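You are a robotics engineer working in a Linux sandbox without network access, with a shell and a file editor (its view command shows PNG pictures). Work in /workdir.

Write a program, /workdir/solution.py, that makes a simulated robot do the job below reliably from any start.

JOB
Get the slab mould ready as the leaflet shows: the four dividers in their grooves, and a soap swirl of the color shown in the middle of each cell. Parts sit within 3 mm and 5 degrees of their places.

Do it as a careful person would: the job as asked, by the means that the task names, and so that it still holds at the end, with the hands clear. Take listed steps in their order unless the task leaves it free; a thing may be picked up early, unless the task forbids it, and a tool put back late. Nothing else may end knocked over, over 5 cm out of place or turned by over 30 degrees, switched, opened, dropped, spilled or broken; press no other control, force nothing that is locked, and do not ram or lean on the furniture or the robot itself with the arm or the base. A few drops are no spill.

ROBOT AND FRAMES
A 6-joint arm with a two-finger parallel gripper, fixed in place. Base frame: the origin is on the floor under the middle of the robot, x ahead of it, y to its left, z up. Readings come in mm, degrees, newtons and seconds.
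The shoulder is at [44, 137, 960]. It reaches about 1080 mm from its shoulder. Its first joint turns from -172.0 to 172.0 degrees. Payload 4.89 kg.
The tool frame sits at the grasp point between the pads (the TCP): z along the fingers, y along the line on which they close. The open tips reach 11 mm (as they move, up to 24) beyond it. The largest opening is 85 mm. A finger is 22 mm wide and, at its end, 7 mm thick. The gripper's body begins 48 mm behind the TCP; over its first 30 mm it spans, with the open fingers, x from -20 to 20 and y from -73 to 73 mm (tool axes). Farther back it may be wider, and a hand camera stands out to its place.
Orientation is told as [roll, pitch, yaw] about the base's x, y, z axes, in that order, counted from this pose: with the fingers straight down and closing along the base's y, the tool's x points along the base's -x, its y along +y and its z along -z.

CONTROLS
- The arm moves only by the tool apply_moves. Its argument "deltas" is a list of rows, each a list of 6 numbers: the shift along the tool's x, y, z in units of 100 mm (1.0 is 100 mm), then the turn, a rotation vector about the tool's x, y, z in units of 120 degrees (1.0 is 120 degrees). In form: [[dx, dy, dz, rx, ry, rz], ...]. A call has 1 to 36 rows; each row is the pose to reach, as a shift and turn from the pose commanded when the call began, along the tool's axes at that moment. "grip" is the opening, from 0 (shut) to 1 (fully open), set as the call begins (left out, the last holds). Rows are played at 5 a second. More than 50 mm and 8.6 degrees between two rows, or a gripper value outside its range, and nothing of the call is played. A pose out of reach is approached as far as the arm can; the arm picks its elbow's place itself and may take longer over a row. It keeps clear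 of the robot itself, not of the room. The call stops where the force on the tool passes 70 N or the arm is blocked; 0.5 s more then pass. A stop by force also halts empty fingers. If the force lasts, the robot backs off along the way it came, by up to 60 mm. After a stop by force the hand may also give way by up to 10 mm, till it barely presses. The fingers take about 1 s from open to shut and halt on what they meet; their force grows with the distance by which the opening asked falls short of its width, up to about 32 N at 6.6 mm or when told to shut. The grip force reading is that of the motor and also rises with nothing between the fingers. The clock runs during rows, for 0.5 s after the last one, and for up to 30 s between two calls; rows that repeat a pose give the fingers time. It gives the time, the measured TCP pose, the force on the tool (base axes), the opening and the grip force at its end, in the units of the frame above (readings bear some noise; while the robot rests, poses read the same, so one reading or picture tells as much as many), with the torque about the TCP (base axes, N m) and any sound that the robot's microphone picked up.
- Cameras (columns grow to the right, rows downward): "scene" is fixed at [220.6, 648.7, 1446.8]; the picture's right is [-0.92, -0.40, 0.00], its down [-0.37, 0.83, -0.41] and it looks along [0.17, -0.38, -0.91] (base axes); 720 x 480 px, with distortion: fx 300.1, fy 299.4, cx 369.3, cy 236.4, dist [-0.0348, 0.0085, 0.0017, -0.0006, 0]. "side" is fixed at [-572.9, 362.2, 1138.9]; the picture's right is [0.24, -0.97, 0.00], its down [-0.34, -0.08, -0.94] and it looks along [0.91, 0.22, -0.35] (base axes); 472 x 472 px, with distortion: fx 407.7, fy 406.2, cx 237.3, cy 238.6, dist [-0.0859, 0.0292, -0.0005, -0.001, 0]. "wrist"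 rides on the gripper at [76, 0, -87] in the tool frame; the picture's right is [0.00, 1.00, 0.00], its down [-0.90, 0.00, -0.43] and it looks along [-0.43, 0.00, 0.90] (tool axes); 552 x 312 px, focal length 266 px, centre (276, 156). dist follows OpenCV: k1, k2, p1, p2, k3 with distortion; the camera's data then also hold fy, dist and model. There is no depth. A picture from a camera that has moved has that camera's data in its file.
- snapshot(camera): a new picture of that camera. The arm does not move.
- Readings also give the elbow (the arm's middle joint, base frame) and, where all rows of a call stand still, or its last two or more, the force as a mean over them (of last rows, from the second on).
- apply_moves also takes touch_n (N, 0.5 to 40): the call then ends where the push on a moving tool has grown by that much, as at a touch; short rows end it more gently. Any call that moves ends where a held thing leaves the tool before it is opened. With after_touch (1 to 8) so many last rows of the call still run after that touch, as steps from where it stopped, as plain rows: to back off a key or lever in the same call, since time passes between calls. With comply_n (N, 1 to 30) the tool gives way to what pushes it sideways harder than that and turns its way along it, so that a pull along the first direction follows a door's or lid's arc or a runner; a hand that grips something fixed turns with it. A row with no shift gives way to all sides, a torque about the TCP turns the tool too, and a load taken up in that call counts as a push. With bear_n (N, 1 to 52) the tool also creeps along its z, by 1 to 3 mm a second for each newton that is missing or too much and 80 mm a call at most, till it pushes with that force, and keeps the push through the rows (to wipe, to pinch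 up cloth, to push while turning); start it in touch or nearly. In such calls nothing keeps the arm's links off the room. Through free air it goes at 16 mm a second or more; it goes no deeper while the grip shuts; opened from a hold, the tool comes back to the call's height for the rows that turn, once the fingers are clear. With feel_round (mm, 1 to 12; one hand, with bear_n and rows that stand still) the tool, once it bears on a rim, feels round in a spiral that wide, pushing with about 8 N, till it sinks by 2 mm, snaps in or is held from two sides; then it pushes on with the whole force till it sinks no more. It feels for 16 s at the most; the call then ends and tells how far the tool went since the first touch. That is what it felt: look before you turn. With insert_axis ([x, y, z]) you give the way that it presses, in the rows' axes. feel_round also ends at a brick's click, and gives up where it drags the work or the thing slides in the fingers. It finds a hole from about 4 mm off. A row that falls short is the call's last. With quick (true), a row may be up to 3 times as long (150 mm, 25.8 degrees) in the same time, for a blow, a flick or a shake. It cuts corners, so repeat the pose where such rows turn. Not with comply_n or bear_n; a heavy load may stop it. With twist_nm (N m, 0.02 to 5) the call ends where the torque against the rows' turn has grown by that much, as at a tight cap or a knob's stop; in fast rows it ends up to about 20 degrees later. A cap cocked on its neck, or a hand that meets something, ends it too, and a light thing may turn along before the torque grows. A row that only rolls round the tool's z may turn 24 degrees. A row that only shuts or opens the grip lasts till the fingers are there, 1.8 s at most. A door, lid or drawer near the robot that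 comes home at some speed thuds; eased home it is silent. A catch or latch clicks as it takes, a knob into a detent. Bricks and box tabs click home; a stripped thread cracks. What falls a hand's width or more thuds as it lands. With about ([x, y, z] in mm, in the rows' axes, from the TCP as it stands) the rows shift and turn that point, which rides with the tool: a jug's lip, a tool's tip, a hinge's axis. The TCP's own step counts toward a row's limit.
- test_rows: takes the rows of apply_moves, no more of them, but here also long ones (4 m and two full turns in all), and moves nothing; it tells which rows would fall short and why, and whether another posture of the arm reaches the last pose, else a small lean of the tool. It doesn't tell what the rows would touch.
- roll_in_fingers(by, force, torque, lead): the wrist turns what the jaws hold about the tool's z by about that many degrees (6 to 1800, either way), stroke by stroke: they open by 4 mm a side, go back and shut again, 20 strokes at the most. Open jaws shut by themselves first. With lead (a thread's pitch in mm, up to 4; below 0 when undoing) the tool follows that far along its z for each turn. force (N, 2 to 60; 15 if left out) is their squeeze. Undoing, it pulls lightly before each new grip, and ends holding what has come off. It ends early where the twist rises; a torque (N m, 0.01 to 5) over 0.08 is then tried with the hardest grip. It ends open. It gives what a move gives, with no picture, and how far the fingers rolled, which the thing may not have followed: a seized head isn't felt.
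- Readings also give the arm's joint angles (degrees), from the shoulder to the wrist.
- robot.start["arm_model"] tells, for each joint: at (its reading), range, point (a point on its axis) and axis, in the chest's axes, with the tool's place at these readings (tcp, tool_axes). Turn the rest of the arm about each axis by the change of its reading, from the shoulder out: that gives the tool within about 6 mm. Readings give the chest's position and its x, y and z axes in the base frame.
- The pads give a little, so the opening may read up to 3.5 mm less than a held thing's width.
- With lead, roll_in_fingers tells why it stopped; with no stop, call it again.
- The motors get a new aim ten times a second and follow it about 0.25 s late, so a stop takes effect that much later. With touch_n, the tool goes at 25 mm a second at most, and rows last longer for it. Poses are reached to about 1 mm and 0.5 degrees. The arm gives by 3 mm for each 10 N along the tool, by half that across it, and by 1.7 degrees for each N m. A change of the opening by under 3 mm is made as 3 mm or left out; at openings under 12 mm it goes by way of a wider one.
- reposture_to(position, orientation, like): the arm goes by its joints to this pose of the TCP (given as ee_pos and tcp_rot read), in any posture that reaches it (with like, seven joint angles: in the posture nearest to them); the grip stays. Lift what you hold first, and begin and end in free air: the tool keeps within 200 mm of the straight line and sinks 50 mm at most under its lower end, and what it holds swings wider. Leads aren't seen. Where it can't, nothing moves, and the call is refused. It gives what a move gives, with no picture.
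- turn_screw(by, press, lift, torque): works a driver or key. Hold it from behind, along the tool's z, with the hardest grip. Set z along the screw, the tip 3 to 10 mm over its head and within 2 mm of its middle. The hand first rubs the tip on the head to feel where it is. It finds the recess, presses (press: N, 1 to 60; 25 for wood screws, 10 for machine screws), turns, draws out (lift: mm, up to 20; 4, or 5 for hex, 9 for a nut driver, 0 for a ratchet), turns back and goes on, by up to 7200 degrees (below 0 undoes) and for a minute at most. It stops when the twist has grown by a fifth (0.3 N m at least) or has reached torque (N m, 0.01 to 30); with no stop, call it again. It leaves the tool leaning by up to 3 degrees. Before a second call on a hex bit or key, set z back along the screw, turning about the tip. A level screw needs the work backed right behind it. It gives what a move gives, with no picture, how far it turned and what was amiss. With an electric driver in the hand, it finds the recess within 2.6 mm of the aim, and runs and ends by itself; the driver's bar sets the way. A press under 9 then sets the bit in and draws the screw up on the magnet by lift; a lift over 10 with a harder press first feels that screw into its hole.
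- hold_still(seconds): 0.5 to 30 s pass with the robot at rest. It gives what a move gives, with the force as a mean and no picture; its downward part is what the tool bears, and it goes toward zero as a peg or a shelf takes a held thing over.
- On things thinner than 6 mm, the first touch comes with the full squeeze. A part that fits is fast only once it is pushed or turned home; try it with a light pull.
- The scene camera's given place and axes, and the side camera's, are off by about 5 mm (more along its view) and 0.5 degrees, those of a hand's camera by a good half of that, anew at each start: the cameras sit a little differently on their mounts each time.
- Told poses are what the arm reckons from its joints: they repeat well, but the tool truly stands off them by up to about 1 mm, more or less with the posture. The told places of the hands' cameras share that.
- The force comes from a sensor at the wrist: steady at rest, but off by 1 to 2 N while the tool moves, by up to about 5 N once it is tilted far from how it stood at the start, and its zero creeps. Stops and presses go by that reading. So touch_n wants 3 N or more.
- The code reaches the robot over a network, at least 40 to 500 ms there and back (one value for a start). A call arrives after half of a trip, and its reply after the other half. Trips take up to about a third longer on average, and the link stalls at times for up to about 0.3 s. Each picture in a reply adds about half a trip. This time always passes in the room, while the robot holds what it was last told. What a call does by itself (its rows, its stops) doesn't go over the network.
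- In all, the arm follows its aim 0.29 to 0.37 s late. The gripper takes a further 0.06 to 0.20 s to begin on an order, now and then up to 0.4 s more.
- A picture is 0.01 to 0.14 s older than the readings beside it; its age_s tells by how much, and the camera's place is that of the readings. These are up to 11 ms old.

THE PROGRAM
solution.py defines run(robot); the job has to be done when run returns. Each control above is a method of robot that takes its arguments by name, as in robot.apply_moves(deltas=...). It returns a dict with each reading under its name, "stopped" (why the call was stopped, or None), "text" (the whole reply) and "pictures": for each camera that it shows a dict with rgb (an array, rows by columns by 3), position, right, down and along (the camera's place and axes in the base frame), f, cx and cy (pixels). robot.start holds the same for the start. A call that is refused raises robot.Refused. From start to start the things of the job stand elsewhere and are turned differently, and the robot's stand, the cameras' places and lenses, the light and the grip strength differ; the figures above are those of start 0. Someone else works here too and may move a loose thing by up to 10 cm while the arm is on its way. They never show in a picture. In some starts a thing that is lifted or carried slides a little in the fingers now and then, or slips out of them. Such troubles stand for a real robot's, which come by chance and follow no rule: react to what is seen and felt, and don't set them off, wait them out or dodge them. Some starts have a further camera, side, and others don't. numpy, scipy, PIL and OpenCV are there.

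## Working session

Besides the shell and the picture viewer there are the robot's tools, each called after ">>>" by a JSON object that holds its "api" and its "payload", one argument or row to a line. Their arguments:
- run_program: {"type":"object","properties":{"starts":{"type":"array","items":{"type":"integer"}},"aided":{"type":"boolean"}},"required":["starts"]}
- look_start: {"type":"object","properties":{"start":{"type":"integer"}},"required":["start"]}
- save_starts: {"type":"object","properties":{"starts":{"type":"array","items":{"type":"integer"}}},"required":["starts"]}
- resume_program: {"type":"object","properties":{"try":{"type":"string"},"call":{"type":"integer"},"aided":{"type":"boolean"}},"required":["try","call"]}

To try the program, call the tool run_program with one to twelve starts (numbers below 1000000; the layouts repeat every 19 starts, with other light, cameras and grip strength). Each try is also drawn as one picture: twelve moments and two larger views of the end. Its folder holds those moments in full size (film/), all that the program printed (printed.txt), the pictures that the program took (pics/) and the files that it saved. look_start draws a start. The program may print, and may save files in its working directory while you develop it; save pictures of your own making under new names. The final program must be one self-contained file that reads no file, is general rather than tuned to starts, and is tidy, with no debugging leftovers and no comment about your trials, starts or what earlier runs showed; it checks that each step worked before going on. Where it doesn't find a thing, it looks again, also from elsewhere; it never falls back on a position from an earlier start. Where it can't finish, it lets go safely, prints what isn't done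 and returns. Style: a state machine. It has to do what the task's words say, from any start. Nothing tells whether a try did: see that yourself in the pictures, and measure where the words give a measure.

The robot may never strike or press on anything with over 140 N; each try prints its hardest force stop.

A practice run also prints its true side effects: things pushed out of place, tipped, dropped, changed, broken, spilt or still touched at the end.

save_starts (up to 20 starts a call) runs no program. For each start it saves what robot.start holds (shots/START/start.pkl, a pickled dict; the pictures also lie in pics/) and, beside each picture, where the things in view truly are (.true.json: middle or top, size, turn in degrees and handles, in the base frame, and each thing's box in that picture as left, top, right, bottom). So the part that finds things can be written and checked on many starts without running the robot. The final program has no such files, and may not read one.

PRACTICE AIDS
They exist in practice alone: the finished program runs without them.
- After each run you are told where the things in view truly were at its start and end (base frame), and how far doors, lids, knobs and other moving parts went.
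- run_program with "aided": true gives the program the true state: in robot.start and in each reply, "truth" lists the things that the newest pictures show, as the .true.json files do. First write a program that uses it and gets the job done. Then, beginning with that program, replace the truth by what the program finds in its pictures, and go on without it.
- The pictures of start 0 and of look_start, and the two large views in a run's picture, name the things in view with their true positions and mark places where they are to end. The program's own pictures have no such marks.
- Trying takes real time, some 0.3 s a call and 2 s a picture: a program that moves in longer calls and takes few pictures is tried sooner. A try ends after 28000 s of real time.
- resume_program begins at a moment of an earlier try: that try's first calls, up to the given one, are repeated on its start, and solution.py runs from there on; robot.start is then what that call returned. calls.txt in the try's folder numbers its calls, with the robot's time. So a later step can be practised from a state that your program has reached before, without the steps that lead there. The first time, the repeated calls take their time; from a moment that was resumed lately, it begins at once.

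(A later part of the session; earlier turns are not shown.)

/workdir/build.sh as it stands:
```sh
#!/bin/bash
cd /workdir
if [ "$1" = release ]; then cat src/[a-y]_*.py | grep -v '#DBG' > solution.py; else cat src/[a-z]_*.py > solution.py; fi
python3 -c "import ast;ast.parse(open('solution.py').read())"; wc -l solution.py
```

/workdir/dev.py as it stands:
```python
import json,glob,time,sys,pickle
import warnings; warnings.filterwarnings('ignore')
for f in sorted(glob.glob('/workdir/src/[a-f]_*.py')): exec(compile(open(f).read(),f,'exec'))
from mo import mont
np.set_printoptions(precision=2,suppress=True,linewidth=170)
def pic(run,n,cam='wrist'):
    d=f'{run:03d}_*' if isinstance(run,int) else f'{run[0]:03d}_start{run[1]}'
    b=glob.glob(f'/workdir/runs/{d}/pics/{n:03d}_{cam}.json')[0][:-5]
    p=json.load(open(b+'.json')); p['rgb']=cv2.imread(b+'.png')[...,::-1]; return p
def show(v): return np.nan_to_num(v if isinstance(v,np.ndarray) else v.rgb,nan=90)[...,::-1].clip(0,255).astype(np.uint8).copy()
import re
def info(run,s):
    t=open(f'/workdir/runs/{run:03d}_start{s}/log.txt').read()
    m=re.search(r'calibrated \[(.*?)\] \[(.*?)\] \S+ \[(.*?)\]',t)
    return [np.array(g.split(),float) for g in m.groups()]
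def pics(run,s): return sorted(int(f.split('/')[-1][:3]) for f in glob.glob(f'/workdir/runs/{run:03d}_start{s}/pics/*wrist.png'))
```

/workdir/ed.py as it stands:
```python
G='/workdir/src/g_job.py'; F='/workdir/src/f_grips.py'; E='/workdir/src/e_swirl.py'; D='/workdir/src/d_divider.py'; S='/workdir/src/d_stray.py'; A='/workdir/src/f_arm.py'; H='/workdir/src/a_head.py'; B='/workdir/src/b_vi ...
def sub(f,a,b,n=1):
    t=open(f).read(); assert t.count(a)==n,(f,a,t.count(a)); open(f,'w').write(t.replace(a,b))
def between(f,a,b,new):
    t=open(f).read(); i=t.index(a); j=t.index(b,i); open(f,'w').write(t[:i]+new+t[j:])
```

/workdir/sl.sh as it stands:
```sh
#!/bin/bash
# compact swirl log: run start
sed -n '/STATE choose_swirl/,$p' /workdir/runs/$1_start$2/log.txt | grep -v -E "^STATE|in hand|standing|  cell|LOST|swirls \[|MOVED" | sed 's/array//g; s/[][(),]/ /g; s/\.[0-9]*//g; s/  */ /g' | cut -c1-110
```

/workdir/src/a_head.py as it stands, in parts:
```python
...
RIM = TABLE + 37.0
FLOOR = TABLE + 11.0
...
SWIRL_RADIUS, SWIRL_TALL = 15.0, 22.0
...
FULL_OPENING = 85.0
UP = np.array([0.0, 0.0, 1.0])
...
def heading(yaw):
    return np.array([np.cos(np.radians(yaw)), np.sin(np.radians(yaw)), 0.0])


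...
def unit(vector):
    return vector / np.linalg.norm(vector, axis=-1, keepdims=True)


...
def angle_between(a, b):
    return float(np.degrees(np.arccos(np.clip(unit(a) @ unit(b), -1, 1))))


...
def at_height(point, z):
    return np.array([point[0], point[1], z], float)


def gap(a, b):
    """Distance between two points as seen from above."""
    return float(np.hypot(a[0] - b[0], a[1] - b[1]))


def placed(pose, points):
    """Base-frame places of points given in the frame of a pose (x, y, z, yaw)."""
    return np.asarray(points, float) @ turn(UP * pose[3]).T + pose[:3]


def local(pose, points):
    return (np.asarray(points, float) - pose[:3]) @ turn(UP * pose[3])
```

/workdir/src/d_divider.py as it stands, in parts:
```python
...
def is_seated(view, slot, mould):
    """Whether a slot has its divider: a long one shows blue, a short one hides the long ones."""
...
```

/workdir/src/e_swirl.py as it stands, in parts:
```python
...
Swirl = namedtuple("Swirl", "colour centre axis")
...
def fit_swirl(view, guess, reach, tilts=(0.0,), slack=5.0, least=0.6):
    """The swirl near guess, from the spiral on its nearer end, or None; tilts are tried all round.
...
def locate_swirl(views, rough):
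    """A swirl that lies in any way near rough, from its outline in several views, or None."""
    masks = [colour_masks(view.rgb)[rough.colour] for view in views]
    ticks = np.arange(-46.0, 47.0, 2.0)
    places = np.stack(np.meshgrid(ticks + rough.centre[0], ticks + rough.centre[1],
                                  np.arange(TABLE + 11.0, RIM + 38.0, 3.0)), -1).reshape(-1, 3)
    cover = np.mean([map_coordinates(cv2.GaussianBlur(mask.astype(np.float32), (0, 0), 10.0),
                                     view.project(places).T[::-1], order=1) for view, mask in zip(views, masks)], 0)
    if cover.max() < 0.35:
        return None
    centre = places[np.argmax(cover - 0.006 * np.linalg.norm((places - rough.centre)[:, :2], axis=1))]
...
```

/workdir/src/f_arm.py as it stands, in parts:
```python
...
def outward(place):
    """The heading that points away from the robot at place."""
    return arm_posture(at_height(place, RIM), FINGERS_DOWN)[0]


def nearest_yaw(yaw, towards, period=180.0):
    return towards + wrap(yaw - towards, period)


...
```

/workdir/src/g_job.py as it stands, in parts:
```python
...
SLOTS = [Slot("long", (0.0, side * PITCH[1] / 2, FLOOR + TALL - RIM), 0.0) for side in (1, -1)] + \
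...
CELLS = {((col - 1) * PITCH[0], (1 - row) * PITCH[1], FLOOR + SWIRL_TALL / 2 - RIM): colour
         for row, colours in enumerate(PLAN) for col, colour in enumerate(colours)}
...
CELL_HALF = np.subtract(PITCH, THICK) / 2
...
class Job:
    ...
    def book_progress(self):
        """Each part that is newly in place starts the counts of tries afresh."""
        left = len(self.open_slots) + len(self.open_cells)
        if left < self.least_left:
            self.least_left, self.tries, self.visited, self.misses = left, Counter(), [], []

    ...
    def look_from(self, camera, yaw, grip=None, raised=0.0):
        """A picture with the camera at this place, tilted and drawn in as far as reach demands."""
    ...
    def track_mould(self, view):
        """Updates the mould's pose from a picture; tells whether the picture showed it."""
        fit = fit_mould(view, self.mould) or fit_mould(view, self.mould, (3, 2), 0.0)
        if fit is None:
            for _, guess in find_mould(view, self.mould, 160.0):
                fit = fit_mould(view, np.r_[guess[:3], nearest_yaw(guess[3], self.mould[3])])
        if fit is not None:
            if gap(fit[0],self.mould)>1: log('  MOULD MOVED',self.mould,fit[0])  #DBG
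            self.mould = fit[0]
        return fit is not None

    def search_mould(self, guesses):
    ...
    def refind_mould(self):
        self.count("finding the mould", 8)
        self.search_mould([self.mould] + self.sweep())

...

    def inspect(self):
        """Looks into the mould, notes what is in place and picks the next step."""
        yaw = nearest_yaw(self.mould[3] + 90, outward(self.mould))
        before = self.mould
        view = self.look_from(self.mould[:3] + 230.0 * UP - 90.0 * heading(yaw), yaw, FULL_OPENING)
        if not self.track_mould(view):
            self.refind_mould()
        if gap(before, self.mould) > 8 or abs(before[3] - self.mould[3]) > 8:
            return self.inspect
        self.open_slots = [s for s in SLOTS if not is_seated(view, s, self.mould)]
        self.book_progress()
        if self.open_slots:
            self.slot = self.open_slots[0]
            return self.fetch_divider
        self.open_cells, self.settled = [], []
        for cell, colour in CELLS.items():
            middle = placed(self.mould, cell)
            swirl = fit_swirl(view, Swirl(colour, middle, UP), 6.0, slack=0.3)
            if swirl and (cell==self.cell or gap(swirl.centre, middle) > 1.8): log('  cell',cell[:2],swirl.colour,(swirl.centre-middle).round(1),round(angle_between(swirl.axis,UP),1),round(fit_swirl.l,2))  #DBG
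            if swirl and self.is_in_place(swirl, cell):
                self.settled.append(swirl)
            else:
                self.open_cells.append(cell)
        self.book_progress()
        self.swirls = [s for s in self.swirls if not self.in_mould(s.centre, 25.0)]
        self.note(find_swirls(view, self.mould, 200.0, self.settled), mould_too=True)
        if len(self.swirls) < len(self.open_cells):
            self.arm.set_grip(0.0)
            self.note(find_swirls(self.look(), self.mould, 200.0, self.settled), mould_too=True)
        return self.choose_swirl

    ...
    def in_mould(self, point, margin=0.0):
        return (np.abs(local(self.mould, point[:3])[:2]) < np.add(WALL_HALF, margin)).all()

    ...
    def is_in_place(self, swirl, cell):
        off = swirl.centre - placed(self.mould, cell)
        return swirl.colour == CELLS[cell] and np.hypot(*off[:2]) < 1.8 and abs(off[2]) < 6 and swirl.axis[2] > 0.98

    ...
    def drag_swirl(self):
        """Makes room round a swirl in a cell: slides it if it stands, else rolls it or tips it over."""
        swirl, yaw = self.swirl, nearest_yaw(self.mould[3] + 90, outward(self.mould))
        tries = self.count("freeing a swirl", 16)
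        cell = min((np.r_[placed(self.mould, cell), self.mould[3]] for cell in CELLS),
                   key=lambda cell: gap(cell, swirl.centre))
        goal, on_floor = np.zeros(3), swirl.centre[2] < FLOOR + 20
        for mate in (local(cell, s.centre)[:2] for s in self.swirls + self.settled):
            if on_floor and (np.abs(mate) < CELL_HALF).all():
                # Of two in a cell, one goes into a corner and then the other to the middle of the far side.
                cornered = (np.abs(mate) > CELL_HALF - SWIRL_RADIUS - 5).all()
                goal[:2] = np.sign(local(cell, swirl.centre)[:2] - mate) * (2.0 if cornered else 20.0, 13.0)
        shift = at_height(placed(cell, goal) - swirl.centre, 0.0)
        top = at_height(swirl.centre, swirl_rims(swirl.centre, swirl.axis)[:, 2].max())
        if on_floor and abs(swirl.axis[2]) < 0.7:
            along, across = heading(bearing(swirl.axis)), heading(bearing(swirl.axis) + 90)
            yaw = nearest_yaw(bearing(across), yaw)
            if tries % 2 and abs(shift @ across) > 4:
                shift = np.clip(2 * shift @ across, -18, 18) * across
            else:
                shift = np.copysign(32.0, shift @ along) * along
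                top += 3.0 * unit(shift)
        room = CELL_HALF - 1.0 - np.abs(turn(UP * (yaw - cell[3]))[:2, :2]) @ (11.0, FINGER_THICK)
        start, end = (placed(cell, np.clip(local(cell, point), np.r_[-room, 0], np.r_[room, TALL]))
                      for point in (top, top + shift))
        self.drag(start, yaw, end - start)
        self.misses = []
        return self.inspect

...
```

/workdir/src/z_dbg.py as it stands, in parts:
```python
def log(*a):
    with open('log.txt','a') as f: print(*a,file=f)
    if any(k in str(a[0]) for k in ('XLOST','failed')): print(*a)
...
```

```bash
cd /workdir && ./sl.sh 019 9 | grep -v "^ shut" | tail -62 | cut -c1-75 | paste - -; echo; ./sl.sh 019 2 | grep -v "^ shut" | tail -60 | cut -c1-75 | paste - -; echo; grep -n -m1 -B14 -A6 "STATE fetch_divider [0-9]\{4\}" runs/019_start4/log.txt | cut -c1-150
```

```text
 restand 587 428 760 2 60 0 -2 	 lowered -0 0 4 29
 swirl 'green' 598 427 759 95 'g' 597 427 761 90 	 grip 586 428 776 -4 -35 0 -7 41 68 0 0
 restand 587 428 760 2 59 0 -2 	 lowered 0 -0 -1 30
 swirl 'green' 589 428 756 0 'g' 588 428 757 0 	 grip 589 428 774 0 0 0 26 41 1 0 0
 lowered 0 -0 -0 30	 swirl 'red' 738 495 757 0 'r' 737 495 757 0 
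 grip 738 495 775 0 0 0 28 41 0 0 0	DROP 7 -31 -74 
 swirl 'red' 290 517 787 44 'r' 287 514 784 75 	 grip 290 517 805 0 0 0 104 41 46 8 8
 drag 290 517 802 17 12 0 -1	 swirl 'red' 308 536 766 52 'r' 316 537 762 0 
 grip 308 536 784 0 0 0 8 41 54 29 29	 drag 305 535 784 -17 -3 0 -7
 swirl 'red' 308 536 765 52 'r' 316 537 762 0 	 grip 308 536 783 0 0 0 7 41 54 30 30
 drag 308 536 784 1 -11 0 -6	 swirl 'red' 294 526 773 128 'r' 287 523 762 0 
 grip 286 521 791 13 -24 0 208 41 181 20 20	 drag 294 526 792 13 4 0 -7
 swirl 'red' 295 526 773 142 'r' 287 523 762 0 	 grip 289 521 792 16 -17 0 43 34 212 19 19
 drag 295 526 791 12 3 0 -7	 swirl 'red' 308 536 765 52 'r' 316 537 762 0 
 grip 308 536 783 0 0 0 7 41 53 29 29	 drag 305 535 784 -16 -3 0 -7
 swirl 'red' 297 524 764 50 'r' 287 523 762 0 	 grip 297 524 782 0 0 0 7 34 65 17 17
 drag 297 524 783 -1 8 0 -6	 swirl 'red' 308 536 765 51 'r' 316 537 762 0 
 grip 308 536 783 0 0 0 7 41 53 30 30	 drag 305 535 784 -17 -3 0 -7
 swirl 'red' 297 524 764 50 'r' 287 523 762 0 	 grip 293 523 782 0 0 0 7 37 68 17 17
 drag 297 524 783 -1 9 0 -7	 swirl 'red' 308 536 765 51 'r' 316 537 762 0 
 grip 308 536 783 0 0 0 7 41 53 30 30	 drag 305 535 783 -17 -3 0 -6
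 swirl 'red' 297 527 770 126 'r' 287 523 762 0 	 grip 291 524 789 9 -17 0 206 34 168 17 17
 drag 300 528 789 24 13 0 -6	 swirl 'red' 308 536 765 51 'r' 316 537 762 0 
 grip 308 536 783 0 0 0 7 41 53 29 29	 drag 305 535 784 -17 -3 0 -7
 swirl 'red' 297 524 764 51 'r' 287 523 762 0 	 grip 293 523 782 0 0 0 7 37 68 17 17
 drag 297 524 783 -1 9 0 -7	 swirl 'red' 308 535 765 52 'r' 316 537 762 0 
 grip 308 535 783 0 0 0 7 41 54 29 29	 drag 305 535 784 -17 -3 0 -6
 swirl 'red' 297 524 764 51 'r' 287 523 762 0 	 grip 295 524 782 0 0 0 7 37 65 17 17
 drag 297 524 783 -1 9 0 -7	 swirl 'red' 308 536 765 52 'r' 316 537 762 0 
 grip 308 536 783 0 0 0 7 41 53 30 30	 drag 305 535 784 -17 -3 0 -7
 swirl 'red' 297 524 764 51 'r' 287 523 762 0 	 grip 297 524 782 0 0 0 7 34 65 17 17

 swirl 'yellow' 288 691 761 1 'y' 289 691 762 0 	 grip 290 700 779 -27 6 0 76 34 49 8 8
 drag 288 691 772 3 1 0 0	 swirl 'green' 729 715 755 0 'g' 728 714 757 0 
 grip 724 712 773 10 -14 0 34 41 21 0 0	 restand 574 547 760 10 -14 0 36 
 lowered -0 0 -4 29	 swirl 'green' 572 547 756 0 'g' 572 547 757 0 
 grip 572 547 774 0 0 0 33 41 0 0 0	DROP 6 13 38 
 swirl 'green' 386 737 783 80 'g' 387 738 783 74 	 grip 386 737 801 0 0 0 -89 41 85 11 11
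 drag 386 737 800 -20 15 0 -1	 swirl 'yellow' 356 756 762 2 'y' 357 757 762 0 
 grip 359 758 780 0 0 0 37 34 26 19 19	 drag 356 756 774 -10 10 0 -2
 swirl 'yellow' 350 765 762 0 'y' 350 765 762 0 	 grip 350 765 780 0 0 0 15 41 3 19 19
 drag 350 765 773 -4 1 0 -1	 swirl 'green' 384 742 767 49 'g' 385 742 769 50 
 grip 384 742 785 0 0 0 92 41 50 28 28	 drag 384 740 785 0 0 0 0
 swirl 'yellow' 347 766 761 0 'y' 347 766 762 0 	 grip 347 766 779 0 0 0 12 41 3 20 20
 drag 347 766 772 -1 -0 0 0	 swirl 'green' 384 743 767 50 'g' 385 743 769 51 
 grip 384 743 785 0 0 0 92 41 51 27 27	 drag 384 740 786 1 0 0 -0
 swirl 'yellow' 346 766 762 1 'y' 347 766 762 0 	 grip 346 766 780 0 0 0 7 41 5 19 19
 drag 346 766 774 -1 0 0 -1	 swirl 'green' 384 742 766 49 'g' 385 742 769 49 
 grip 384 742 784 0 0 0 92 41 50 28 28	 drag 385 740 785 1 0 0 0
 swirl 'yellow' 346 766 760 0 'y' 347 766 762 0 	 grip 346 766 778 0 0 0 10 41 2 20 20
 drag 346 766 771 -1 0 0 0	 swirl 'green' 384 742 767 48 'g' 385 742 769 49 
 grip 384 742 785 0 0 0 92 41 50 27 27	 drag 385 740 786 1 0 0 -0
 swirl 'yellow' 346 766 761 1 'y' 346 766 762 0 	 grip 346 766 779 0 0 0 1 41 5 19 19
 drag 346 766 773 -0 -0 0 -0	 swirl 'green' 385 743 767 49 'g' 385 743 769 49 
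 grip 385 743 785 0 0 0 93 41 51 27 27	 drag 385 740 786 1 0 0 -0
 swirl 'yellow' 346 766 762 2 'y' 346 766 762 0 	 grip 346 766 780 0 0 0 3 41 6 19 19
 drag 346 766 774 -0 0 0 -1	 swirl 'green' 385 743 767 49 'g' 385 743 769 50 
 grip 385 743 785 0 0 0 93 41 50 28 28	 drag 385 740 785 1 0 0 0
 swirl 'yellow' 346 766 760 0 'y' 346 766 762 0 	 grip 346 766 778 0 0 0 2 41 2 20 20
 drag 346 766 771 -0 0 0 0	 swirl 'green' 385 742 767 46 'g' 385 743 769 47 
 grip 385 742 785 0 0 0 93 41 48 28 28	 drag 385 740 785 1 0 0 0
 swirl 'yellow' 345 766 762 2 'y' 346 766 762 0 	 grip 345 766 780 0 0 0 6 41 6 19 19

353-  standing (array([-0.7,  0.1, -0. ]), 0.7)
354-STATE inspect 1382.5
355-  cell (-74.0, 0.0) yellow [-1.  -0.1  0.1] 1.7 0.96
356-STATE choose_swirl 1384.2
357-STATE fetch_swirl 1384.2
358-  swirl ('red', array([633.8, 547.8, 756.3]), 0.4) [('r', [632.0, 548.0, 757.0], 0)]
359-STATE take_swirl 1387.4
360-  grip [633.8 547.8 774.3] [ 0.   0.   0.  27.1] 41.0 1 0.0 0.0
361-  shut 30.0
362-STATE set_swirl 1400.6
363-DROP 5 [29. 20.]
364-STATE lose_swirl 1406.7
365-  LOST swirl [385.8 619.3 832.1]
366-STATE inspect 1408.2
367:STATE fetch_divider 1409.6
368-STATE seek_divider 1416.0
369-  MOULD MOVED [361.4 645.4 776.9 -81.9] [354.9 648.7 781.5 -82. ]
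370-  plates 0  | 0.27 [ 21. 426. 754.] x | 0.26 [-13. 430. 756.] x | 0.24 [136. 562. 765.] x
371-  travel stopped None [ -9.6 385.2 931.4] [ 55.5 370.1 931. ]
372-  plates 1  | 0.28 [ 40. 431. 763.] x | 0.23 [ 21. 429. 772.] x | 0.21 [-125.  -87.  778.] x
373-  MOULD MOVED [354.9 648.7 781.5 -82. ] [361.3 645.5 776.5 -81.8]
```

```bash
cd /workdir && cat src/d_divider.py
```

```text
# ---------------------------------------------------------------- dividers

# A divider is held so that the camera looks down on one of its ends.
GRIP_FROM_END, END_IN_VIEW, GRIP_OVER_TOP = 79.0, 73.0, 5.0


def find_dividers(view, kind, centre, reach):
    """Rough poses (middle of the top edge) of the dividers of a kind that stand on a board."""
    image, places = view.plan(at_height(centre, BOARD + TALL / 2), reach, 1.0)
    warmth = tints(cv2.GaussianBlur(image, (0, 0), 0.7))[0]
    blue = (warmth < -0.25).astype(np.uint8)
    if kind == "long":
        mask = blue
    else:
        wood = (warmth > 0.27).astype(np.uint8)
        mask = cv2.morphologyEx(wood, cv2.MORPH_CLOSE, disc(16))
        mask &= (warmth <= 0.27) & (cv2.dilate(blue, disc(20)) == 0)
    count, labels = cv2.connectedComponents(cv2.dilate(mask, disc(1)))
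    found = []
    for label in range(1, count):
        points = places[(labels == label) & (mask > 0)]
        if len(points) < 300:
            continue
        (x, y), sizes, yaw = cv2.minAreaRect(points[:, :2].astype(np.float32))
        yaw += 90 * (sizes[1] > sizes[0])
        if 0.8 < max(sizes) / LENGTH[kind] < 1.3 and min(sizes) < 32:
            found.append(np.array([x, y, BOARD + TALL, wrap(yaw, 180)]))
    return found


def side_edges(view, pose, stations, reach):
    """The two long edges of a divider's top, found as a pair at stations along it."""
    rows = []
    for side in (-1, 1):
        points = np.c_[stations, np.full(len(stations), side * THICK / 2), np.zeros(len(stations))]
        steps, profiles, uv, across = edge_profiles(
            view, placed(pose, points), heading(pose[3]), side * heading(pose[3] + 90), reach)
        rows.append((points, np.linalg.norm(slope(profiles), axis=2), uv, across))
    pair, _ = peaks(steps, np.sqrt(rows[0][1][:, ::-1] * rows[1][1]))
    edges = []
    for side, (points, strength, uv, across) in zip((-1, 1), rows):
        offset, height = peaks(steps, strength * (np.abs(steps - side * pair[:, None]) < 1.6))
        good = (height > 6.0) & (np.abs(offset - side * pair) < 1.1)
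        edges.append((points[good], (uv + offset[:, None] * across)[good], across[good]))
    return Edges(*(np.concatenate(fields) for fields in zip(*edges)))


def fit_top_line(view, pose, stations, reach):
    """Shifts and turns pose so that its top edge lies on the one seen, or gives None."""
    def moved(x):
        return np.r_[pose[:3] + x[0] * heading(pose[3] + 90), pose[3] + x[1]]

    for reach in (reach, 2):
        edges = side_edges(view, pose, stations, reach)
        if len(edges.points) < 28:
            return None
        pose = moved(least_squares(lambda x: misfit(view, moved(x[:2]), edges) - x[2], np.zeros(3),
                                   loss="cauchy", f_scale=reach / 8).x)
    return pose if np.median(np.abs(misfit(view, pose, edges))) < 1.2 else None


def fit_near_end(view, kind, pose, reach):
    """Slides pose along its length to where its end by the camera gives way to wood, or None."""
    shifts = np.arange(-reach - 3.0, reach + 8.0, 0.1)
    strip = np.mean([view.colours(placed(pose, np.c_[
        shifts - LENGTH[kind] / 2, np.full(len(shifts), y), np.zeros(len(shifts))]))
        for y in (-0.8, 0.0, 0.8)], 0)
    warmth = tints(strip)[0]
    fall = np.nan_to_num(gaussian_filter1d(strip[:, 2] - strip[:, 0], 3, order=1))
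    ends = [k for k in range(30, len(shifts) - 80)
            if (warmth[k - 15:k - 8] > 0.3).all() and (warmth[k + 8:k + 80] < 0.25).all()]
    if not ends:
        return None
    shift = shifts[max(ends, key=lambda k: fall[k])]
    camera = local(pose, view.origin)
    # From beyond the end, the outline is that of the divider's foot.
    shift += max(shift - LENGTH[kind] / 2 - camera[0], 0.0) * TALL / camera[2]
    return np.r_[pose[:3] + shift * heading(pose[3]), pose[3]]


def fit_divider(view, kind, guess):
    """The exact pose of a standing divider, seen from above one of its ends, or None."""
    half = LENGTH[kind] / 2
    pose = fit_top_line(view, guess, np.arange(20 - half, half - 30, 2.0), 7)
    return None if pose is None else fit_near_end(view, kind, pose, 30.0)


def fit_held_divider(view, kind, middle):
    """The pose of the divider in the fingers, whose top has its middle near this tool place."""
    guess = np.r_[view.from_tool(middle), bearing(-view.tool[1][:, 0])]
    return fit_top_line(view, guess, np.arange(8.0, 62.0, 1.5) - LENGTH[kind] / 2, 5)


def is_seated(view, slot, mould):
    """Whether a slot has its divider: a long one shows blue, a short one hides the long ones."""
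    def blueness(points):
        return -tints(view.colours(placed(mould, points)))[0]

    u, v, top = slot.place
    camera = local(mould, view.origin)
    if slot.kind == "long":
        stations = [cell * PITCH[0] + t for cell in (-1, 0, 1) for t in (-26, -22, -18, 18, 22, 26)]
        on, beyond = (blueness([(t, v + out * np.sign(v - camera[1]), top) for t in stations])
                      for out in (0.0, 5.0))
        return np.mean(on > beyond + 0.18) > 0.7
    face = -np.sign(camera[1]) * (PITCH[1] - THICK) / 2
    on, beside = (blueness([(u + out * np.sign(camera[0] - u), face, z)
                            for z in np.arange(top - 32.0, top - 23.0, 1.0)]).mean()
                  for out in (0.0, 11.0))
    return beside > 0.1 and on < 0.6 * beside
```

```bash
cd /workdir && grep -h "MOULD MOVED" runs/01[0-9]_*/log.txt | sed 's/[][]/ /g' | awk '{print int($9-777+100.5)-100}' | sort -n | uniq -c | tr '\n' ';'; python3 - <<'EOF'
from ed import *
between(G,"    def inspect(self):","        self.swirls = [s for s in self.swirls if not self.in_mould(s.centre, 25.0)]",'''    def inspect(self):
        """Looks into the mould, notes what is in place and picks the next step."""
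        yaw = nearest_yaw(self.mould[3] + 90, outward(self.mould))
        before = self.mould
        view = self.look_from(self.mould[:3] + 230.0 * UP - 90.0 * heading(yaw), yaw, FULL_OPENING)
        if not self.track_mould(view):
            self.refind_mould()
            return self.inspect
        if gap(before, self.mould) > 8 or abs(before[3] - self.mould[3]) > 8:
            return self.inspect
        self.open_cells, self.settled = [], []
        for cell, colour in CELLS.items():
            swirl = fit_swirl(view, Swirl(colour, placed(self.mould, cell), UP), 6.0, slack=0.3)
            if swirl and (cell==self.cell or gap(swirl.centre, placed(self.mould, cell)) > 1.8): log('  cell',cell[:2],swirl.colour,(swirl.centre-placed(self.mould, cell)).round(1),round(angle_between(swirl.axis,UP),1),round(fit_swirl.l,2))  #DBG
            if swirl and self.is_in_place(swirl, cell):
                self.settled.append(swirl)
            else:
                self.open_cells.append(cell)
        # A stray swirl may hide a divider, so these are checked before the swirls and after them.
        if self.open_slots or not self.open_cells:
            self.open_slots = [s for s in SLOTS if not is_seated(view, s, self.mould)]
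        self.book_progress()
        if self.open_slots:
            self.slot = self.open_slots[0]
            return self.fetch_divider
''')
sub(G,'''        if fit is not None:
            if gap(fit[0],self.mould)>1: log('  MOULD MOVED',self.mould,fit[0])  #DBG
            self.mould = fit[0]
        return fit is not None
''','''        if fit is None or abs(fit[0][2] - RIM) > 3.5:
            return False
        if gap(fit[0],self.mould)>1: log('  MOULD MOVED',self.mould,fit[0])  #DBG
        self.mould = fit[0]
        return True
''')
sub(G,'''        for mate in (local(cell, s.centre)[:2] for s in self.swirls + self.settled):
            if on_floor and (np.abs(mate) < CELL_HALF).all():
                # Of two in a cell, one goes into a corner and then the other to the middle of the far side.
''','''        for other in self.swirls + self.settled:
            if on_floor and (np.abs(local(cell, other.centre)[:2]) < CELL_HALF).all():
                # Of two in a cell, one goes into a corner and then the other to the middle of the far side.
                mate = local(cell, (locate_swirl(self.views, other) or other).centre)[:2]
''')
sub(E,'''    """A swirl that lies in any way near rough, from its outline in several views, or None."""
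''','''    """A swirl that lies in any way near rough, from its spiral or outline in several views, or None."""
    for axis in (UP, -UP):
        guess = Swirl(None, at_height(rough.centre, FLOOR + SWIRL_TALL / 2), axis)
        fits = [fit_swirl(view, guess, 11.0, least=0.82) for view in views]
        fits = [fit for fit in fits if fit and fit.colour == rough.colour]
        if len(fits) > 2 and np.ptp([fit.centre for fit in fits], axis=0).max() < 4:
            return Swirl(rough.colour, np.median([fit.centre for fit in fits], 0), unit(sum(fit.axis for fit in fits)))
''')
EOF
cat t_sw.py
```

```text
      2 -2;     17 -1;     80 0;     28 1;     40 2;      7 3;     12 4;     18 5;from dev import *
from multiprocessing import Pool
def one(f):
    r=pickle.load(open(f,'rb')); t=r['truth']; c=np.array(t['centre'])
    views=[HandView(p,r['mount'],r['balance'],0,4) for p in r['far']]
    fit_swirl.l=0; s=locate_swirl(views,Swirl(t['name'].split()[0],c+[9,-8,0],UP))
    if s is None: return f+' None'
    return f"{f[5:-4].replace('start','')} {s.colour[0]} z{c[2]:.0f} err {(s.centre-c).round(1)} tilt {angle_between(s.axis,UP):.0f}/{t['tilt']} dyaw {wrap(bearing(s.axis)-t['yaw'],90):.0f} {fit_swirl.l:.2f}"
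if __name__=='__main__':
    with Pool(2) as P:
        for s in P.map(one,sorted(glob.glob(sys.argv[1] if len(sys.argv)>1 else 'runs/014_start*/sw*.pkl'))): print(s)
```

```bash
cd /workdir && ls runs/019_start9/sw*.pkl | wc -l; time python3 t_sw.py 'runs/019_start9/sw[4-6][05].pkl'; python3 t_sw.py 'runs/014_start1/sw*.pkl' | cut -c1-70 | paste - -
```

```text
40
014_1/sw00 r z762 err [ 0.8  0.1 -0.6] tilt 0/0 dyaw 13 0.84	014_1/sw01 r z766 err [-0.2 -0.1 -0. ] tilt 87/90 dyaw 1 0.00
014_1/sw02 r z766 err [ 0.9 -0.3  2. ] tilt 87/90 dyaw -2 0.00	014_1/sw03 y z761 err [ 0.8 -0.4  0.6] tilt 88/90 dyaw -1 0.00
014_1/sw04 y z766 err [0.2 0.5 3.2] tilt 84/90 dyaw -0 0.00	014_1/sw05 g z751 err [-0. -0. -1.] tilt 1/0 dyaw -20 0.95
014_1/sw06 y z766 err [-0.1 -0.6  0.2] tilt 94/90 dyaw -1 0.00	014_1/sw07 g z757 err [ 0.   0.3 -1. ] tilt 0/0 dyaw 34 0.96
014_1/sw08 g z761 err [ 0.7 -0.4 -2.8] tilt 90/90 dyaw 2 0.00	
real	0m0.731s
user	0m0.598s
sys	0m0.178s
```

```bash
cd /workdir && time python3 t_sw.py 'runs/019_start9/sw*.pkl' | cut -c7-66 | paste - -
```

```text
sw00 r z762 err [ 1.1 -0.2 -0.3] tilt 179/180 dyaw -12 0.93	sw01 r z762 err [ 1.4  0.  -0.7] tilt 180/180 dyaw -35 0.93
sw02 r z761 err [ 1.7  0.2 -2.2] tilt 88/90 dyaw -8 0.00	sw03 r z757 err [-0.3  0.2 -1.4] tilt 180/180 dyaw -15 0.98
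sw04 r z761 err [ 0.7  0.2 -2.2] tilt 90/90 dyaw -7 0.00	sw05 y z802 err [ 0.8  0.5 -0.3] tilt 1/0 dyaw -41 0.97
sw06 g z783 err [ 1.6 -0.3 -0. ] tilt 78/72 dyaw -31 0.00	sw07 y z802 err [ 1.2 -0.7 -0.1] tilt 1/0 dyaw 37 0.94
sw08 g z766 err [ 0.7  0.8 -0.3] tilt 92/90 dyaw -0 0.00	sw09 g z766 err [ 0.4  0.2 -1. ] tilt 92/90 dyaw -1 0.00
sw10 r z766 err [-0.8 -0.3  1.4] tilt 96/90 dyaw 1 0.00	sw11 r z766 err [-0.3 -0.1  1.5] tilt 96/90 dyaw 1 0.00
sw12 r z762 err [ 0.9 -0.3 -0.4] tilt 180/180 dyaw -34 0.92	sw13 r z761 err [ 1.2  0.3 -2.3] tilt 88/90 dyaw -10 0.00
sw14 r z757 err [ 1.   0.2 -0.7] tilt 180/180 dyaw 23 0.98	sw15 r z761 err [ 1.3 -0.2 -2.4] tilt 90/90 dyaw -9 0.00
sw16 r z757 err [-0.1  0.7 -1.7] tilt 180/180 dyaw -29 0.98	sw17 r z761 err [ 0.6  0.4 -1.8] tilt 89/90 dyaw -7 0.00
sw18 g z766 err [-0.7  0.8  2.5] tilt 101/90 dyaw -2 0.00	sw19 g z766 err [ 1.1 -0.6  0.6] tilt 91/90 dyaw -3 0.00
sw20 g z762 err [ 1.4 -0.1 -0.4] tilt 179/180 dyaw -16 0.81	sw21 g z762 err [ 1.3 -0.   1. ] tilt 178/180 dyaw -11 0.94
sw22 g z761 err [ 1.5  0.4 -1.4] tilt 95/90 dyaw -6 0.00	sw23 r z784 err [3.6 3.7 4. ] tilt 44/75 dyaw 26 0.00
sw24 r z762 err [ 0.8 -0.1 -0.4] tilt 0/0 dyaw 44 0.94	sw25 r z762 err [ 0.7 -0.1 -0.7] tilt 0/0 dyaw 45 0.94
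sw26 r z762 err [ 1.2  0.1 -0.9] tilt 0/0 dyaw -3 0.93	sw27 r z762 err [ 1.2  0.1 -0.9] tilt 0/0 dyaw -10 0.93
sw28 r z762 err [ 0.9 -0.2 -0.6] tilt 0/0 dyaw -16 0.94	sw29 r z762 err [ 1.2  0.1 -1.2] tilt 1/0 dyaw -3 0.93
sw30 r z762 err [ 0.8  0.  -0.3] tilt 0/0 dyaw 31 0.94	sw31 r z762 err [ 1.1  0.  -1. ] tilt 1/0 dyaw -14 0.93
sw32 r z762 err [ 0.8 -0.2 -0.7] tilt 0/0 dyaw 23 0.94	sw33 r z762 err [ 1.1  0.1 -1.2] tilt 0/0 dyaw 8 0.93
sw34 r z762 err [ 0.9 -0.1 -0.6] tilt 0/0 dyaw -15 0.94	sw35 r z762 err [ 1.1  0.1 -1.2] tilt 1/0 dyaw 10 0.92
sw36 r z762 err [ 1.  -0.2 -0.5] tilt 1/0 dyaw -30 0.94	sw37 r z762 err [ 1.2  0.3 -0.8] tilt 1/0 dyaw -8 0.93
sw38 r z762 err [ 1.  -0.2 -0.7] tilt 0/0 dyaw -24 0.94	sw39 r z762 err [ 1.4  0.  -1. ] tilt 1/0 dyaw -5 0.92
real	0m12.436s
user	0m23.832s
sys	0m0.163s
```

```bash
cd /workdir && ./build.sh release && grep -n -E "log\(|dump|truth|dbg|DBG" solution.py; python3 - <<'EOF'
import ast,builtins,sys
t=ast.parse(open('/workdir/solution.py').read())
defs=set(dir(builtins))
for n in ast.walk(t):
    if isinstance(n,(ast.FunctionDef,ast.ClassDef)): defs.add(n.name)
    elif isinstance(n,ast.Name) and isinstance(n.ctx,ast.Store): defs.add(n.id)
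    elif isinstance(n,ast.arg): defs.add(n.arg)
    elif isinstance(n,ast.alias): defs.add((n.asname or n.name).split('.')[0])
    elif isinstance(n,ast.ExceptHandler) and n.name: defs.add(n.name)
print({n.id for n in ast.walk(t) if isinstance(n,ast.Name) and n.id not in defs})
EOF
```

```text
1884 solution.py
176:    r, g, b = np.moveaxis(np.log(np.maximum(rgb, 0) + 4.0), -1, 0)
481:        image = np.nan_to_num(130.0 * np.log(view.rgb / 45.0 + 1.0)).clip(0, 255).astype(np.uint8)
691:    white = np.log(cv2.remap(view.rgb[..., 2], uv[..., 0], uv[..., 1], cv2.INTER_LINEAR,
set()
```

>>> {"api": "run_program", "payload": {
  "starts": [19,20,21,22,23,24]
}}

```text
start 19: the program ran to its end; ended at 635 s after 294 calls; force stops 0; side effects: none; picture: runs/020_start19/film.png
truly, at the start (base frame, mm): slab mould middle [265.0, 642.0, 758.0], turned 13.0 degrees; long divider middle [-4.0, 547.0, 766.0], turned 80.0 degrees; short divider middle [-102.0, 565.0, 766.0], turned 80.0 degrees; long divider middle [46.0, 538.0, 766.0], turned 80.0 degrees; short divider middle [-53.0, 556.0, 766.0], turned 80.0 degrees; red soap swirl middle [501.0, 591.0, 757.0], turned -115.0 degrees; yellow soap swirl middle [512.0, 652.0, 757.0], turned -41.0 degrees; green soap swirl middle [562.0, 728.0, 757.0], turned -21.0 degrees; yellow soap swirl middle [593.0, 623.0, 757.0], turned 26.0 degrees; green soap swirl middle [627.0, 697.0, 757.0], turned 73.0 degrees; red soap swirl middle [560.0, 556.0, 757.0], turned 120.0 degrees; green soap swirl middle [684.0, 671.0, 757.0], turned 167.0 degrees; red soap swirl middle [621.0, 529.0, 757.0], turned -146.0 degrees; yellow soap swirl middle [657.0, 600.0, 757.0], turned -99.0 degrees; divider board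 middle [-28.0, 551.0, 749.0], turned -10.0 degrees; slab mould leaflet middle [270.0, 951.0, 873.0], turned -9.0 degrees
truly, at the end (base frame, mm): slab mould middle [264.0, 641.0, 758.0], turned 13.0 degrees; long divider middle [271.0, 611.0, 771.0], turned 13.0 degrees; short divider middle [228.0, 632.0, 771.0], turned 103.0 degrees; long divider middle [258.0, 670.0, 771.0], turned 13.0 degrees; short divider middle [301.0, 649.0, 771.0], turned 103.0 degrees; red soap swirl middle [179.0, 682.0, 762.0], turned -51.0 degrees; yellow soap swirl middle [194.0, 623.0, 762.0], turned 16.0 degrees; green soap swirl middle [207.0, 565.0, 762.0], turned 21.0 degrees; yellow soap swirl middle [252.0, 699.0, 762.0], turned 85.0 degrees; green soap swirl middle [265.0, 640.0, 762.0], turned 139.0 degrees; red soap swirl middle [279.0, 582.0, 762.0], turned -174.0 degrees; green soap swirl middle [323.0, 716.0, 762.0], turned -141.0 degrees; red soap swirl middle [337.0, 657.0, 762.0], turned -85.0 degrees; yellow soap swirl middle [351.0, 598.0, 762.0], turned -29.0 degrees; slab mould leaflet middle [270.0, 951.0, 873.0], turned -9.0 degrees; divider board middle [-28.0, 551.0, 749.0], turned -10.0 degrees
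The mould is ready: four dividers and nine swirls are in place.

start 20: the program ran to its end; ended at 2791 s after 1046 calls; force stops 0; side effects: none; picture: runs/020_start20/film.png
truly, at the start (base frame, mm): slab mould middle [360.0, 686.0, 758.0], turned -163.0 degrees; long divider middle [78.0, 643.0, 766.0], turned 84.0 degrees; short divider middle [-22.0, 654.0, 766.0], turned 84.0 degrees; long divider middle [127.0, 637.0, 766.0], turned 84.0 degrees; short divider middle [28.0, 648.0, 766.0], turned 84.0 degrees; red soap swirl middle [594.0, 593.0, 757.0], turned -109.0 degrees; yellow soap swirl middle [613.0, 657.0, 757.0], turned -62.0 degrees; green soap swirl middle [598.0, 724.0, 757.0], turned 54.0 degrees; yellow soap swirl middle [682.0, 633.0, 757.0], turned 32.0 degrees; green soap swirl middle [710.0, 710.0, 757.0], turned 79.0 degrees; red soap swirl middle [655.0, 563.0, 757.0], turned 126.0 degrees; green soap swirl middle [769.0, 688.0, 757.0], turned 173.0 degrees; red soap swirl middle [719.0, 542.0, 757.0], turned -140.0 degrees; yellow soap swirl middle [748.0, 615.0, 757.0], turned -93.0 degrees; swirl board middle [682.0, 637.0, 743.0], turned -19.0 degrees
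truly, at the end (base frame, mm): slab mould middle [361.0, 685.0, 758.0], turned -163.0 degrees; long divider middle [369.0, 656.0, 771.0], turned 17.0 degrees; short divider middle [-22.0, 654.0, 766.0], turned 84.0 degrees; long divider middle [352.0, 713.0, 771.0], turned 17.0 degrees; short divider middle [396.0, 695.0, 771.0], turned 107.0 degrees; red soap swirl middle [594.0, 593.0, 757.0], turned -109.0 degrees; yellow soap swirl middle [613.0, 657.0, 757.0], turned -62.0 degrees; green soap swirl middle [598.0, 724.0, 757.0], turned 54.0 degrees; yellow soap swirl middle [682.0, 633.0, 757.0], turned 32.0 degrees; green soap swirl middle [710.0, 710.0, 757.0], turned 79.0 degrees; red soap swirl middle [655.0, 563.0, 757.0], turned 126.0 degrees; green soap swirl middle [769.0, 688.0, 757.0], turned 173.0 degrees; red soap swirl middle [719.0, 542.0, 757.0], turned -140.0 degrees; yellow soap swirl middle [748.0, 615.0, 757.0], turned -93.0 degrees; slab mould leaflet middle [457.0, 1021.0, 873.0], turned -17.0 degrees; divider board middle [53.0, 645.0, 749.0], turned -6.0 degrees
Not finished, as picking up a divider failed 20 times. Still to be put in: 1 dividers, and swirls ['red', 'yellow', 'green', 'yellow', 'green', 'red', 'green', 'red', 'yellow'].

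start 21: the program ran to its end; ended at 603 s after 299 calls; force stops 0; side effects: none; picture: runs/020_start21/film.png
truly, at the start (base frame, mm): slab mould middle [366.0, 693.0, 758.0], turned 0.0 degrees; long divider middle [85.0, 590.0, 766.0], turned 82.0 degrees; short divider middle [-14.0, 604.0, 766.0], turned 82.0 degrees; long divider middle [135.0, 583.0, 766.0], turned 82.0 degrees; short divider middle [36.0, 597.0, 766.0], turned 82.0 degrees; red soap swirl middle [562.0, 581.0, 757.0], turned 78.0 degrees; yellow soap swirl middle [570.0, 635.0, 757.0], turned -42.0 degrees; green soap swirl middle [570.0, 718.0, 757.0], turned 5.0 degrees; yellow soap swirl middle [643.0, 637.0, 757.0], turned 52.0 degrees; green soap swirl middle [642.0, 719.0, 757.0], turned 99.0 degrees; red soap swirl middle [642.0, 562.0, 757.0], turned 146.0 degrees; green soap swirl middle [728.0, 714.0, 757.0], turned -136.0 degrees; red soap swirl middle [709.0, 564.0, 757.0], turned -120.0 degrees; yellow soap swirl middle [733.0, 640.0, 757.0], turned -81.0 degrees
truly, at the end (base frame, mm): slab mould middle [367.0, 693.0, 758.0], turned 1.0 degrees; long divider middle [368.0, 663.0, 771.0], turned 1.0 degrees; short divider middle [331.0, 692.0, 771.0], turned 91.0 degrees; long divider middle [367.0, 723.0, 771.0], turned 1.0 degrees; short divider middle [404.0, 693.0, 771.0], turned 91.0 degrees; red soap swirl middle [293.0, 752.0, 762.0], turned 126.0 degrees; yellow soap swirl middle [294.0, 692.0, 762.0], turned 7.0 degrees; green soap swirl middle [294.0, 632.0, 762.0], turned 47.0 degrees; yellow soap swirl middle [367.0, 752.0, 762.0], turned 103.0 degrees; green soap swirl middle [367.0, 693.0, 762.0], turned 145.0 degrees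; red soap swirl middle [368.0, 633.0, 762.0], turned -160.0 degrees; green soap swirl middle [441.0, 754.0, 762.0], turned -95.0 degrees; red soap swirl middle [441.0, 694.0, 762.0], turned -57.0 degrees; yellow soap swirl middle [442.0, 632.0, 762.0], turned -62.0 degrees; swirl board middle [641.0, 640.0, 743.0], turned 1.0 degrees; divider board middle [61.0, 593.0, 749.0], turned -8.0 degrees
The mould is ready: four dividers and nine swirls are in place.

start 22: the program ran to its end; ended at 527 s after 266 calls; force stops 0; side effects: none; picture: runs/020_start22/film.png
truly, at the start (base frame, mm): slab mould middle [269.0, 629.0, 758.0], turned -81.0 degrees; long divider middle [-20.0, 649.0, 766.0], turned 99.0 degrees; short divider middle [-119.0, 634.0, 766.0], turned 99.0 degrees; long divider middle [29.0, 657.0, 766.0], turned 99.0 degrees; short divider middle [-69.0, 641.0, 766.0], turned 99.0 degrees; red soap swirl middle [537.0, 580.0, 757.0], turned -93.0 degrees; yellow soap swirl middle [538.0, 647.0, 757.0], turned -46.0 degrees; green soap swirl middle [545.0, 729.0, 757.0], turned 1.0 degrees; yellow soap swirl middle [611.0, 643.0, 757.0], turned 48.0 degrees; green soap swirl middle [617.0, 725.0, 757.0], turned 95.0 degrees; red soap swirl middle [604.0, 569.0, 757.0], turned 142.0 degrees; green soap swirl middle [679.0, 720.0, 757.0], turned -171.0 degrees; red soap swirl middle [671.0, 566.0, 757.0], turned -124.0 degrees; yellow soap swirl middle [680.0, 644.0, 757.0], turned -77.0 degrees
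truly, at the end (base frame, mm): slab mould middle [269.0, 629.0, 758.0], turned -81.0 degrees; long divider middle [240.0, 624.0, 771.0], turned 99.0 degrees; short divider middle [263.0, 666.0, 771.0], turned 10.0 degrees; long divider middle [299.0, 634.0, 771.0], turned 99.0 degrees; short divider middle [275.0, 593.0, 771.0], turned 10.0 degrees; red soap swirl middle [209.0, 619.0, 762.0], turned -118.0 degrees; yellow soap swirl middle [221.0, 547.0, 762.0], turned -85.0 degrees; green soap swirl middle [198.0, 692.0, 762.0], turned -59.0 degrees; yellow soap swirl middle [257.0, 702.0, 762.0], turned 19.0 degrees; green soap swirl middle [268.0, 629.0, 762.0], turned 67.0 degrees; red soap swirl middle [281.0, 556.0, 762.0], turned 111.0 degrees; green soap swirl middle [339.0, 566.0, 762.0], turned 161.0 degrees; red soap swirl middle [315.0, 712.0, 762.0], turned -148.0 degrees; yellow soap swirl middle [327.0, 639.0, 762.0], turned -140.0 degrees; divider board middle [-45.0, 645.0, 749.0], turned 9.0 degrees; swirl board middle [609.0, 647.0, 743.0], turned -3.0 degrees
The mould is ready: four dividers and nine swirls are in place.

start 23: the program ran to its end; ended at 547 s after 269 calls; force stops 0; side effects: none; picture: runs/020_start23/film.png
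truly, at the start (base frame, mm): slab mould middle [360.0, 646.0, 758.0], turned -82.0 degrees; long divider middle [48.0, 572.0, 766.0], turned 84.0 degrees; short divider middle [-52.0, 582.0, 766.0], turned 84.0 degrees; long divider middle [97.0, 567.0, 766.0], turned 84.0 degrees; short divider middle [-2.0, 577.0, 766.0], turned 84.0 degrees; red soap swirl middle [564.0, 546.0, 757.0], turned -82.0 degrees; yellow soap swirl middle [553.0, 612.0, 757.0], turned -35.0 degrees; green soap swirl middle [543.0, 694.0, 757.0], turned 12.0 degrees; yellow soap swirl middle [625.0, 622.0, 757.0], turned 59.0 degrees; green soap swirl middle [615.0, 703.0, 757.0], turned 106.0 degrees; red soap swirl middle [632.0, 548.0, 757.0], turned 153.0 degrees; green soap swirl middle [730.0, 704.0, 755.0], turned 116.0 degrees; red soap swirl middle [699.0, 558.0, 757.0], turned -113.0 degrees; yellow soap swirl middle [702.0, 614.0, 757.0], turned -14.0 degrees; swirl board middle [622.0, 625.0, 743.0], turned 8.0 degrees
truly, at the end (base frame, mm): slab mould middle [360.0, 646.0, 758.0], turned -82.0 degrees; long divider middle [331.0, 641.0, 771.0], turned 98.0 degrees; short divider middle [356.0, 682.0, 771.0], turned 8.0 degrees; long divider middle [390.0, 650.0, 771.0], turned 98.0 degrees; short divider middle [366.0, 609.0, 771.0], turned 8.0 degrees; red soap swirl middle [300.0, 636.0, 762.0], turned -115.0 degrees; yellow soap swirl middle [311.0, 564.0, 762.0], turned -71.0 degrees; green soap swirl middle [290.0, 710.0, 762.0], turned -30.0 degrees; yellow soap swirl middle [349.0, 718.0, 762.0], turned 32.0 degrees; green soap swirl middle [360.0, 645.0, 762.0], turned 66.0 degrees; red soap swirl middle [371.0, 572.0, 762.0], turned 124.0 degrees; green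 soap swirl middle [430.0, 581.0, 762.0], turned 123.0 degrees; red soap swirl middle [409.0, 727.0, 762.0], turned -141.0 degrees; yellow soap swirl middle [419.0, 653.0, 762.0], turned -46.0 degrees; swirl board middle [622.0, 625.0, 743.0], turned 8.0 degrees; slab mould leaflet middle [463.0, 995.0, 873.0], turned -5.0 degrees
The mould is ready: four dividers and nine swirls are in place.

start 24: the program ran to its end; ended at 565 s after 274 calls; force stops 0; side effects: none; picture: runs/020_start24/film.png
truly, at the start (base frame, mm): slab mould middle [615.0, 338.0, 758.0], turned -129.0 degrees; long divider middle [416.0, 517.0, 766.0], turned 37.0 degrees; short divider middle [357.0, 597.0, 766.0], turned 37.0 degrees; long divider middle [446.0, 477.0, 766.0], turned 37.0 degrees; short divider middle [386.0, 557.0, 766.0], turned 37.0 degrees; red soap swirl middle [761.0, 118.0, 757.0], turned -170.0 degrees; yellow soap swirl middle [791.0, 165.0, 757.0], turned -79.0 degrees; green soap swirl middle [818.0, 242.0, 757.0], turned 16.0 degrees; yellow soap swirl middle [850.0, 122.0, 757.0], turned 15.0 degrees; green soap swirl middle [899.0, 188.0, 757.0], turned 62.0 degrees; red soap swirl middle [816.0, 69.0, 757.0], turned -130.0 degrees; green soap swirl middle [980.0, 100.0, 755.0], turned 101.0 degrees; red soap swirl middle [918.0, 21.0, 755.0], turned 137.0 degrees; yellow soap swirl middle [909.0, 87.0, 757.0], turned -110.0 degrees; swirl board middle [851.0, 126.0, 743.0], turned -36.0 degrees
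truly, at the end (base frame, mm): slab mould middle [615.0, 338.0, 758.0], turned -129.0 degrees; long divider middle [591.0, 357.0, 771.0], turned 51.0 degrees; short divider middle [637.0, 367.0, 771.0], turned -39.0 degrees; long divider middle [638.0, 319.0, 771.0], turned 51.0 degrees; short divider middle [592.0, 309.0, 771.0], turned -39.0 degrees; red soap swirl middle [568.0, 376.0, 762.0], turned 151.0 degrees; yellow soap swirl middle [522.0, 319.0, 762.0], turned -115.0 degrees; green soap swirl middle [615.0, 433.0, 762.0], turned -35.0 degrees; yellow soap swirl middle [660.0, 395.0, 762.0], turned -18.0 degrees; green soap swirl middle [614.0, 338.0, 762.0], turned 16.0 degrees; red soap swirl middle [568.0, 281.0, 762.0], turned -163.0 degrees; green soap swirl middle [614.0, 243.0, 762.0], turned 97.0 degrees; red soap swirl middle [706.0, 358.0, 762.0], turned 133.0 degrees; yellow soap swirl middle [660.0, 300.0, 762.0], turned -145.0 degrees; divider board middle [401.0, 537.0, 749.0], turned -53.0 degrees; slab mould leaflet middle [957.0, 452.0, 873.0], turned -40.0 degrees
The mould is ready: four dividers and nine swirls are in place.
```

>>> {"api": "look_start", "payload": {
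  "start": 20
}}

```text
time: 0.0
ee_pos: [407.6, 469.7, 1012.8]
tcp_rot: [-0.2, 0.0, 0.0]
ft_force: [0.0, 0.0, 0.0]
torque: [0.0, 0.0, 0.0]
grip_width: 85.3
grasp_force: 0.1
joint angles: [40.3, 13.0, 0.0, 94.7, 107.6, 90.1, 40.3]
elbow: [129.2, 66.8, 1374.0]
chest position: [-0.1, -0.0, 960.0]
chest axes: [[1.0, -0.0002, 0.0], [0.0002, 1.0, 0.0], [0.0, 0.0, 1.0]]
pictures: runs/021_start20/pics/000_scene.png, runs/021_start20/pics/000_wrist.png, runs/021_start20/pics/000_side.png
```

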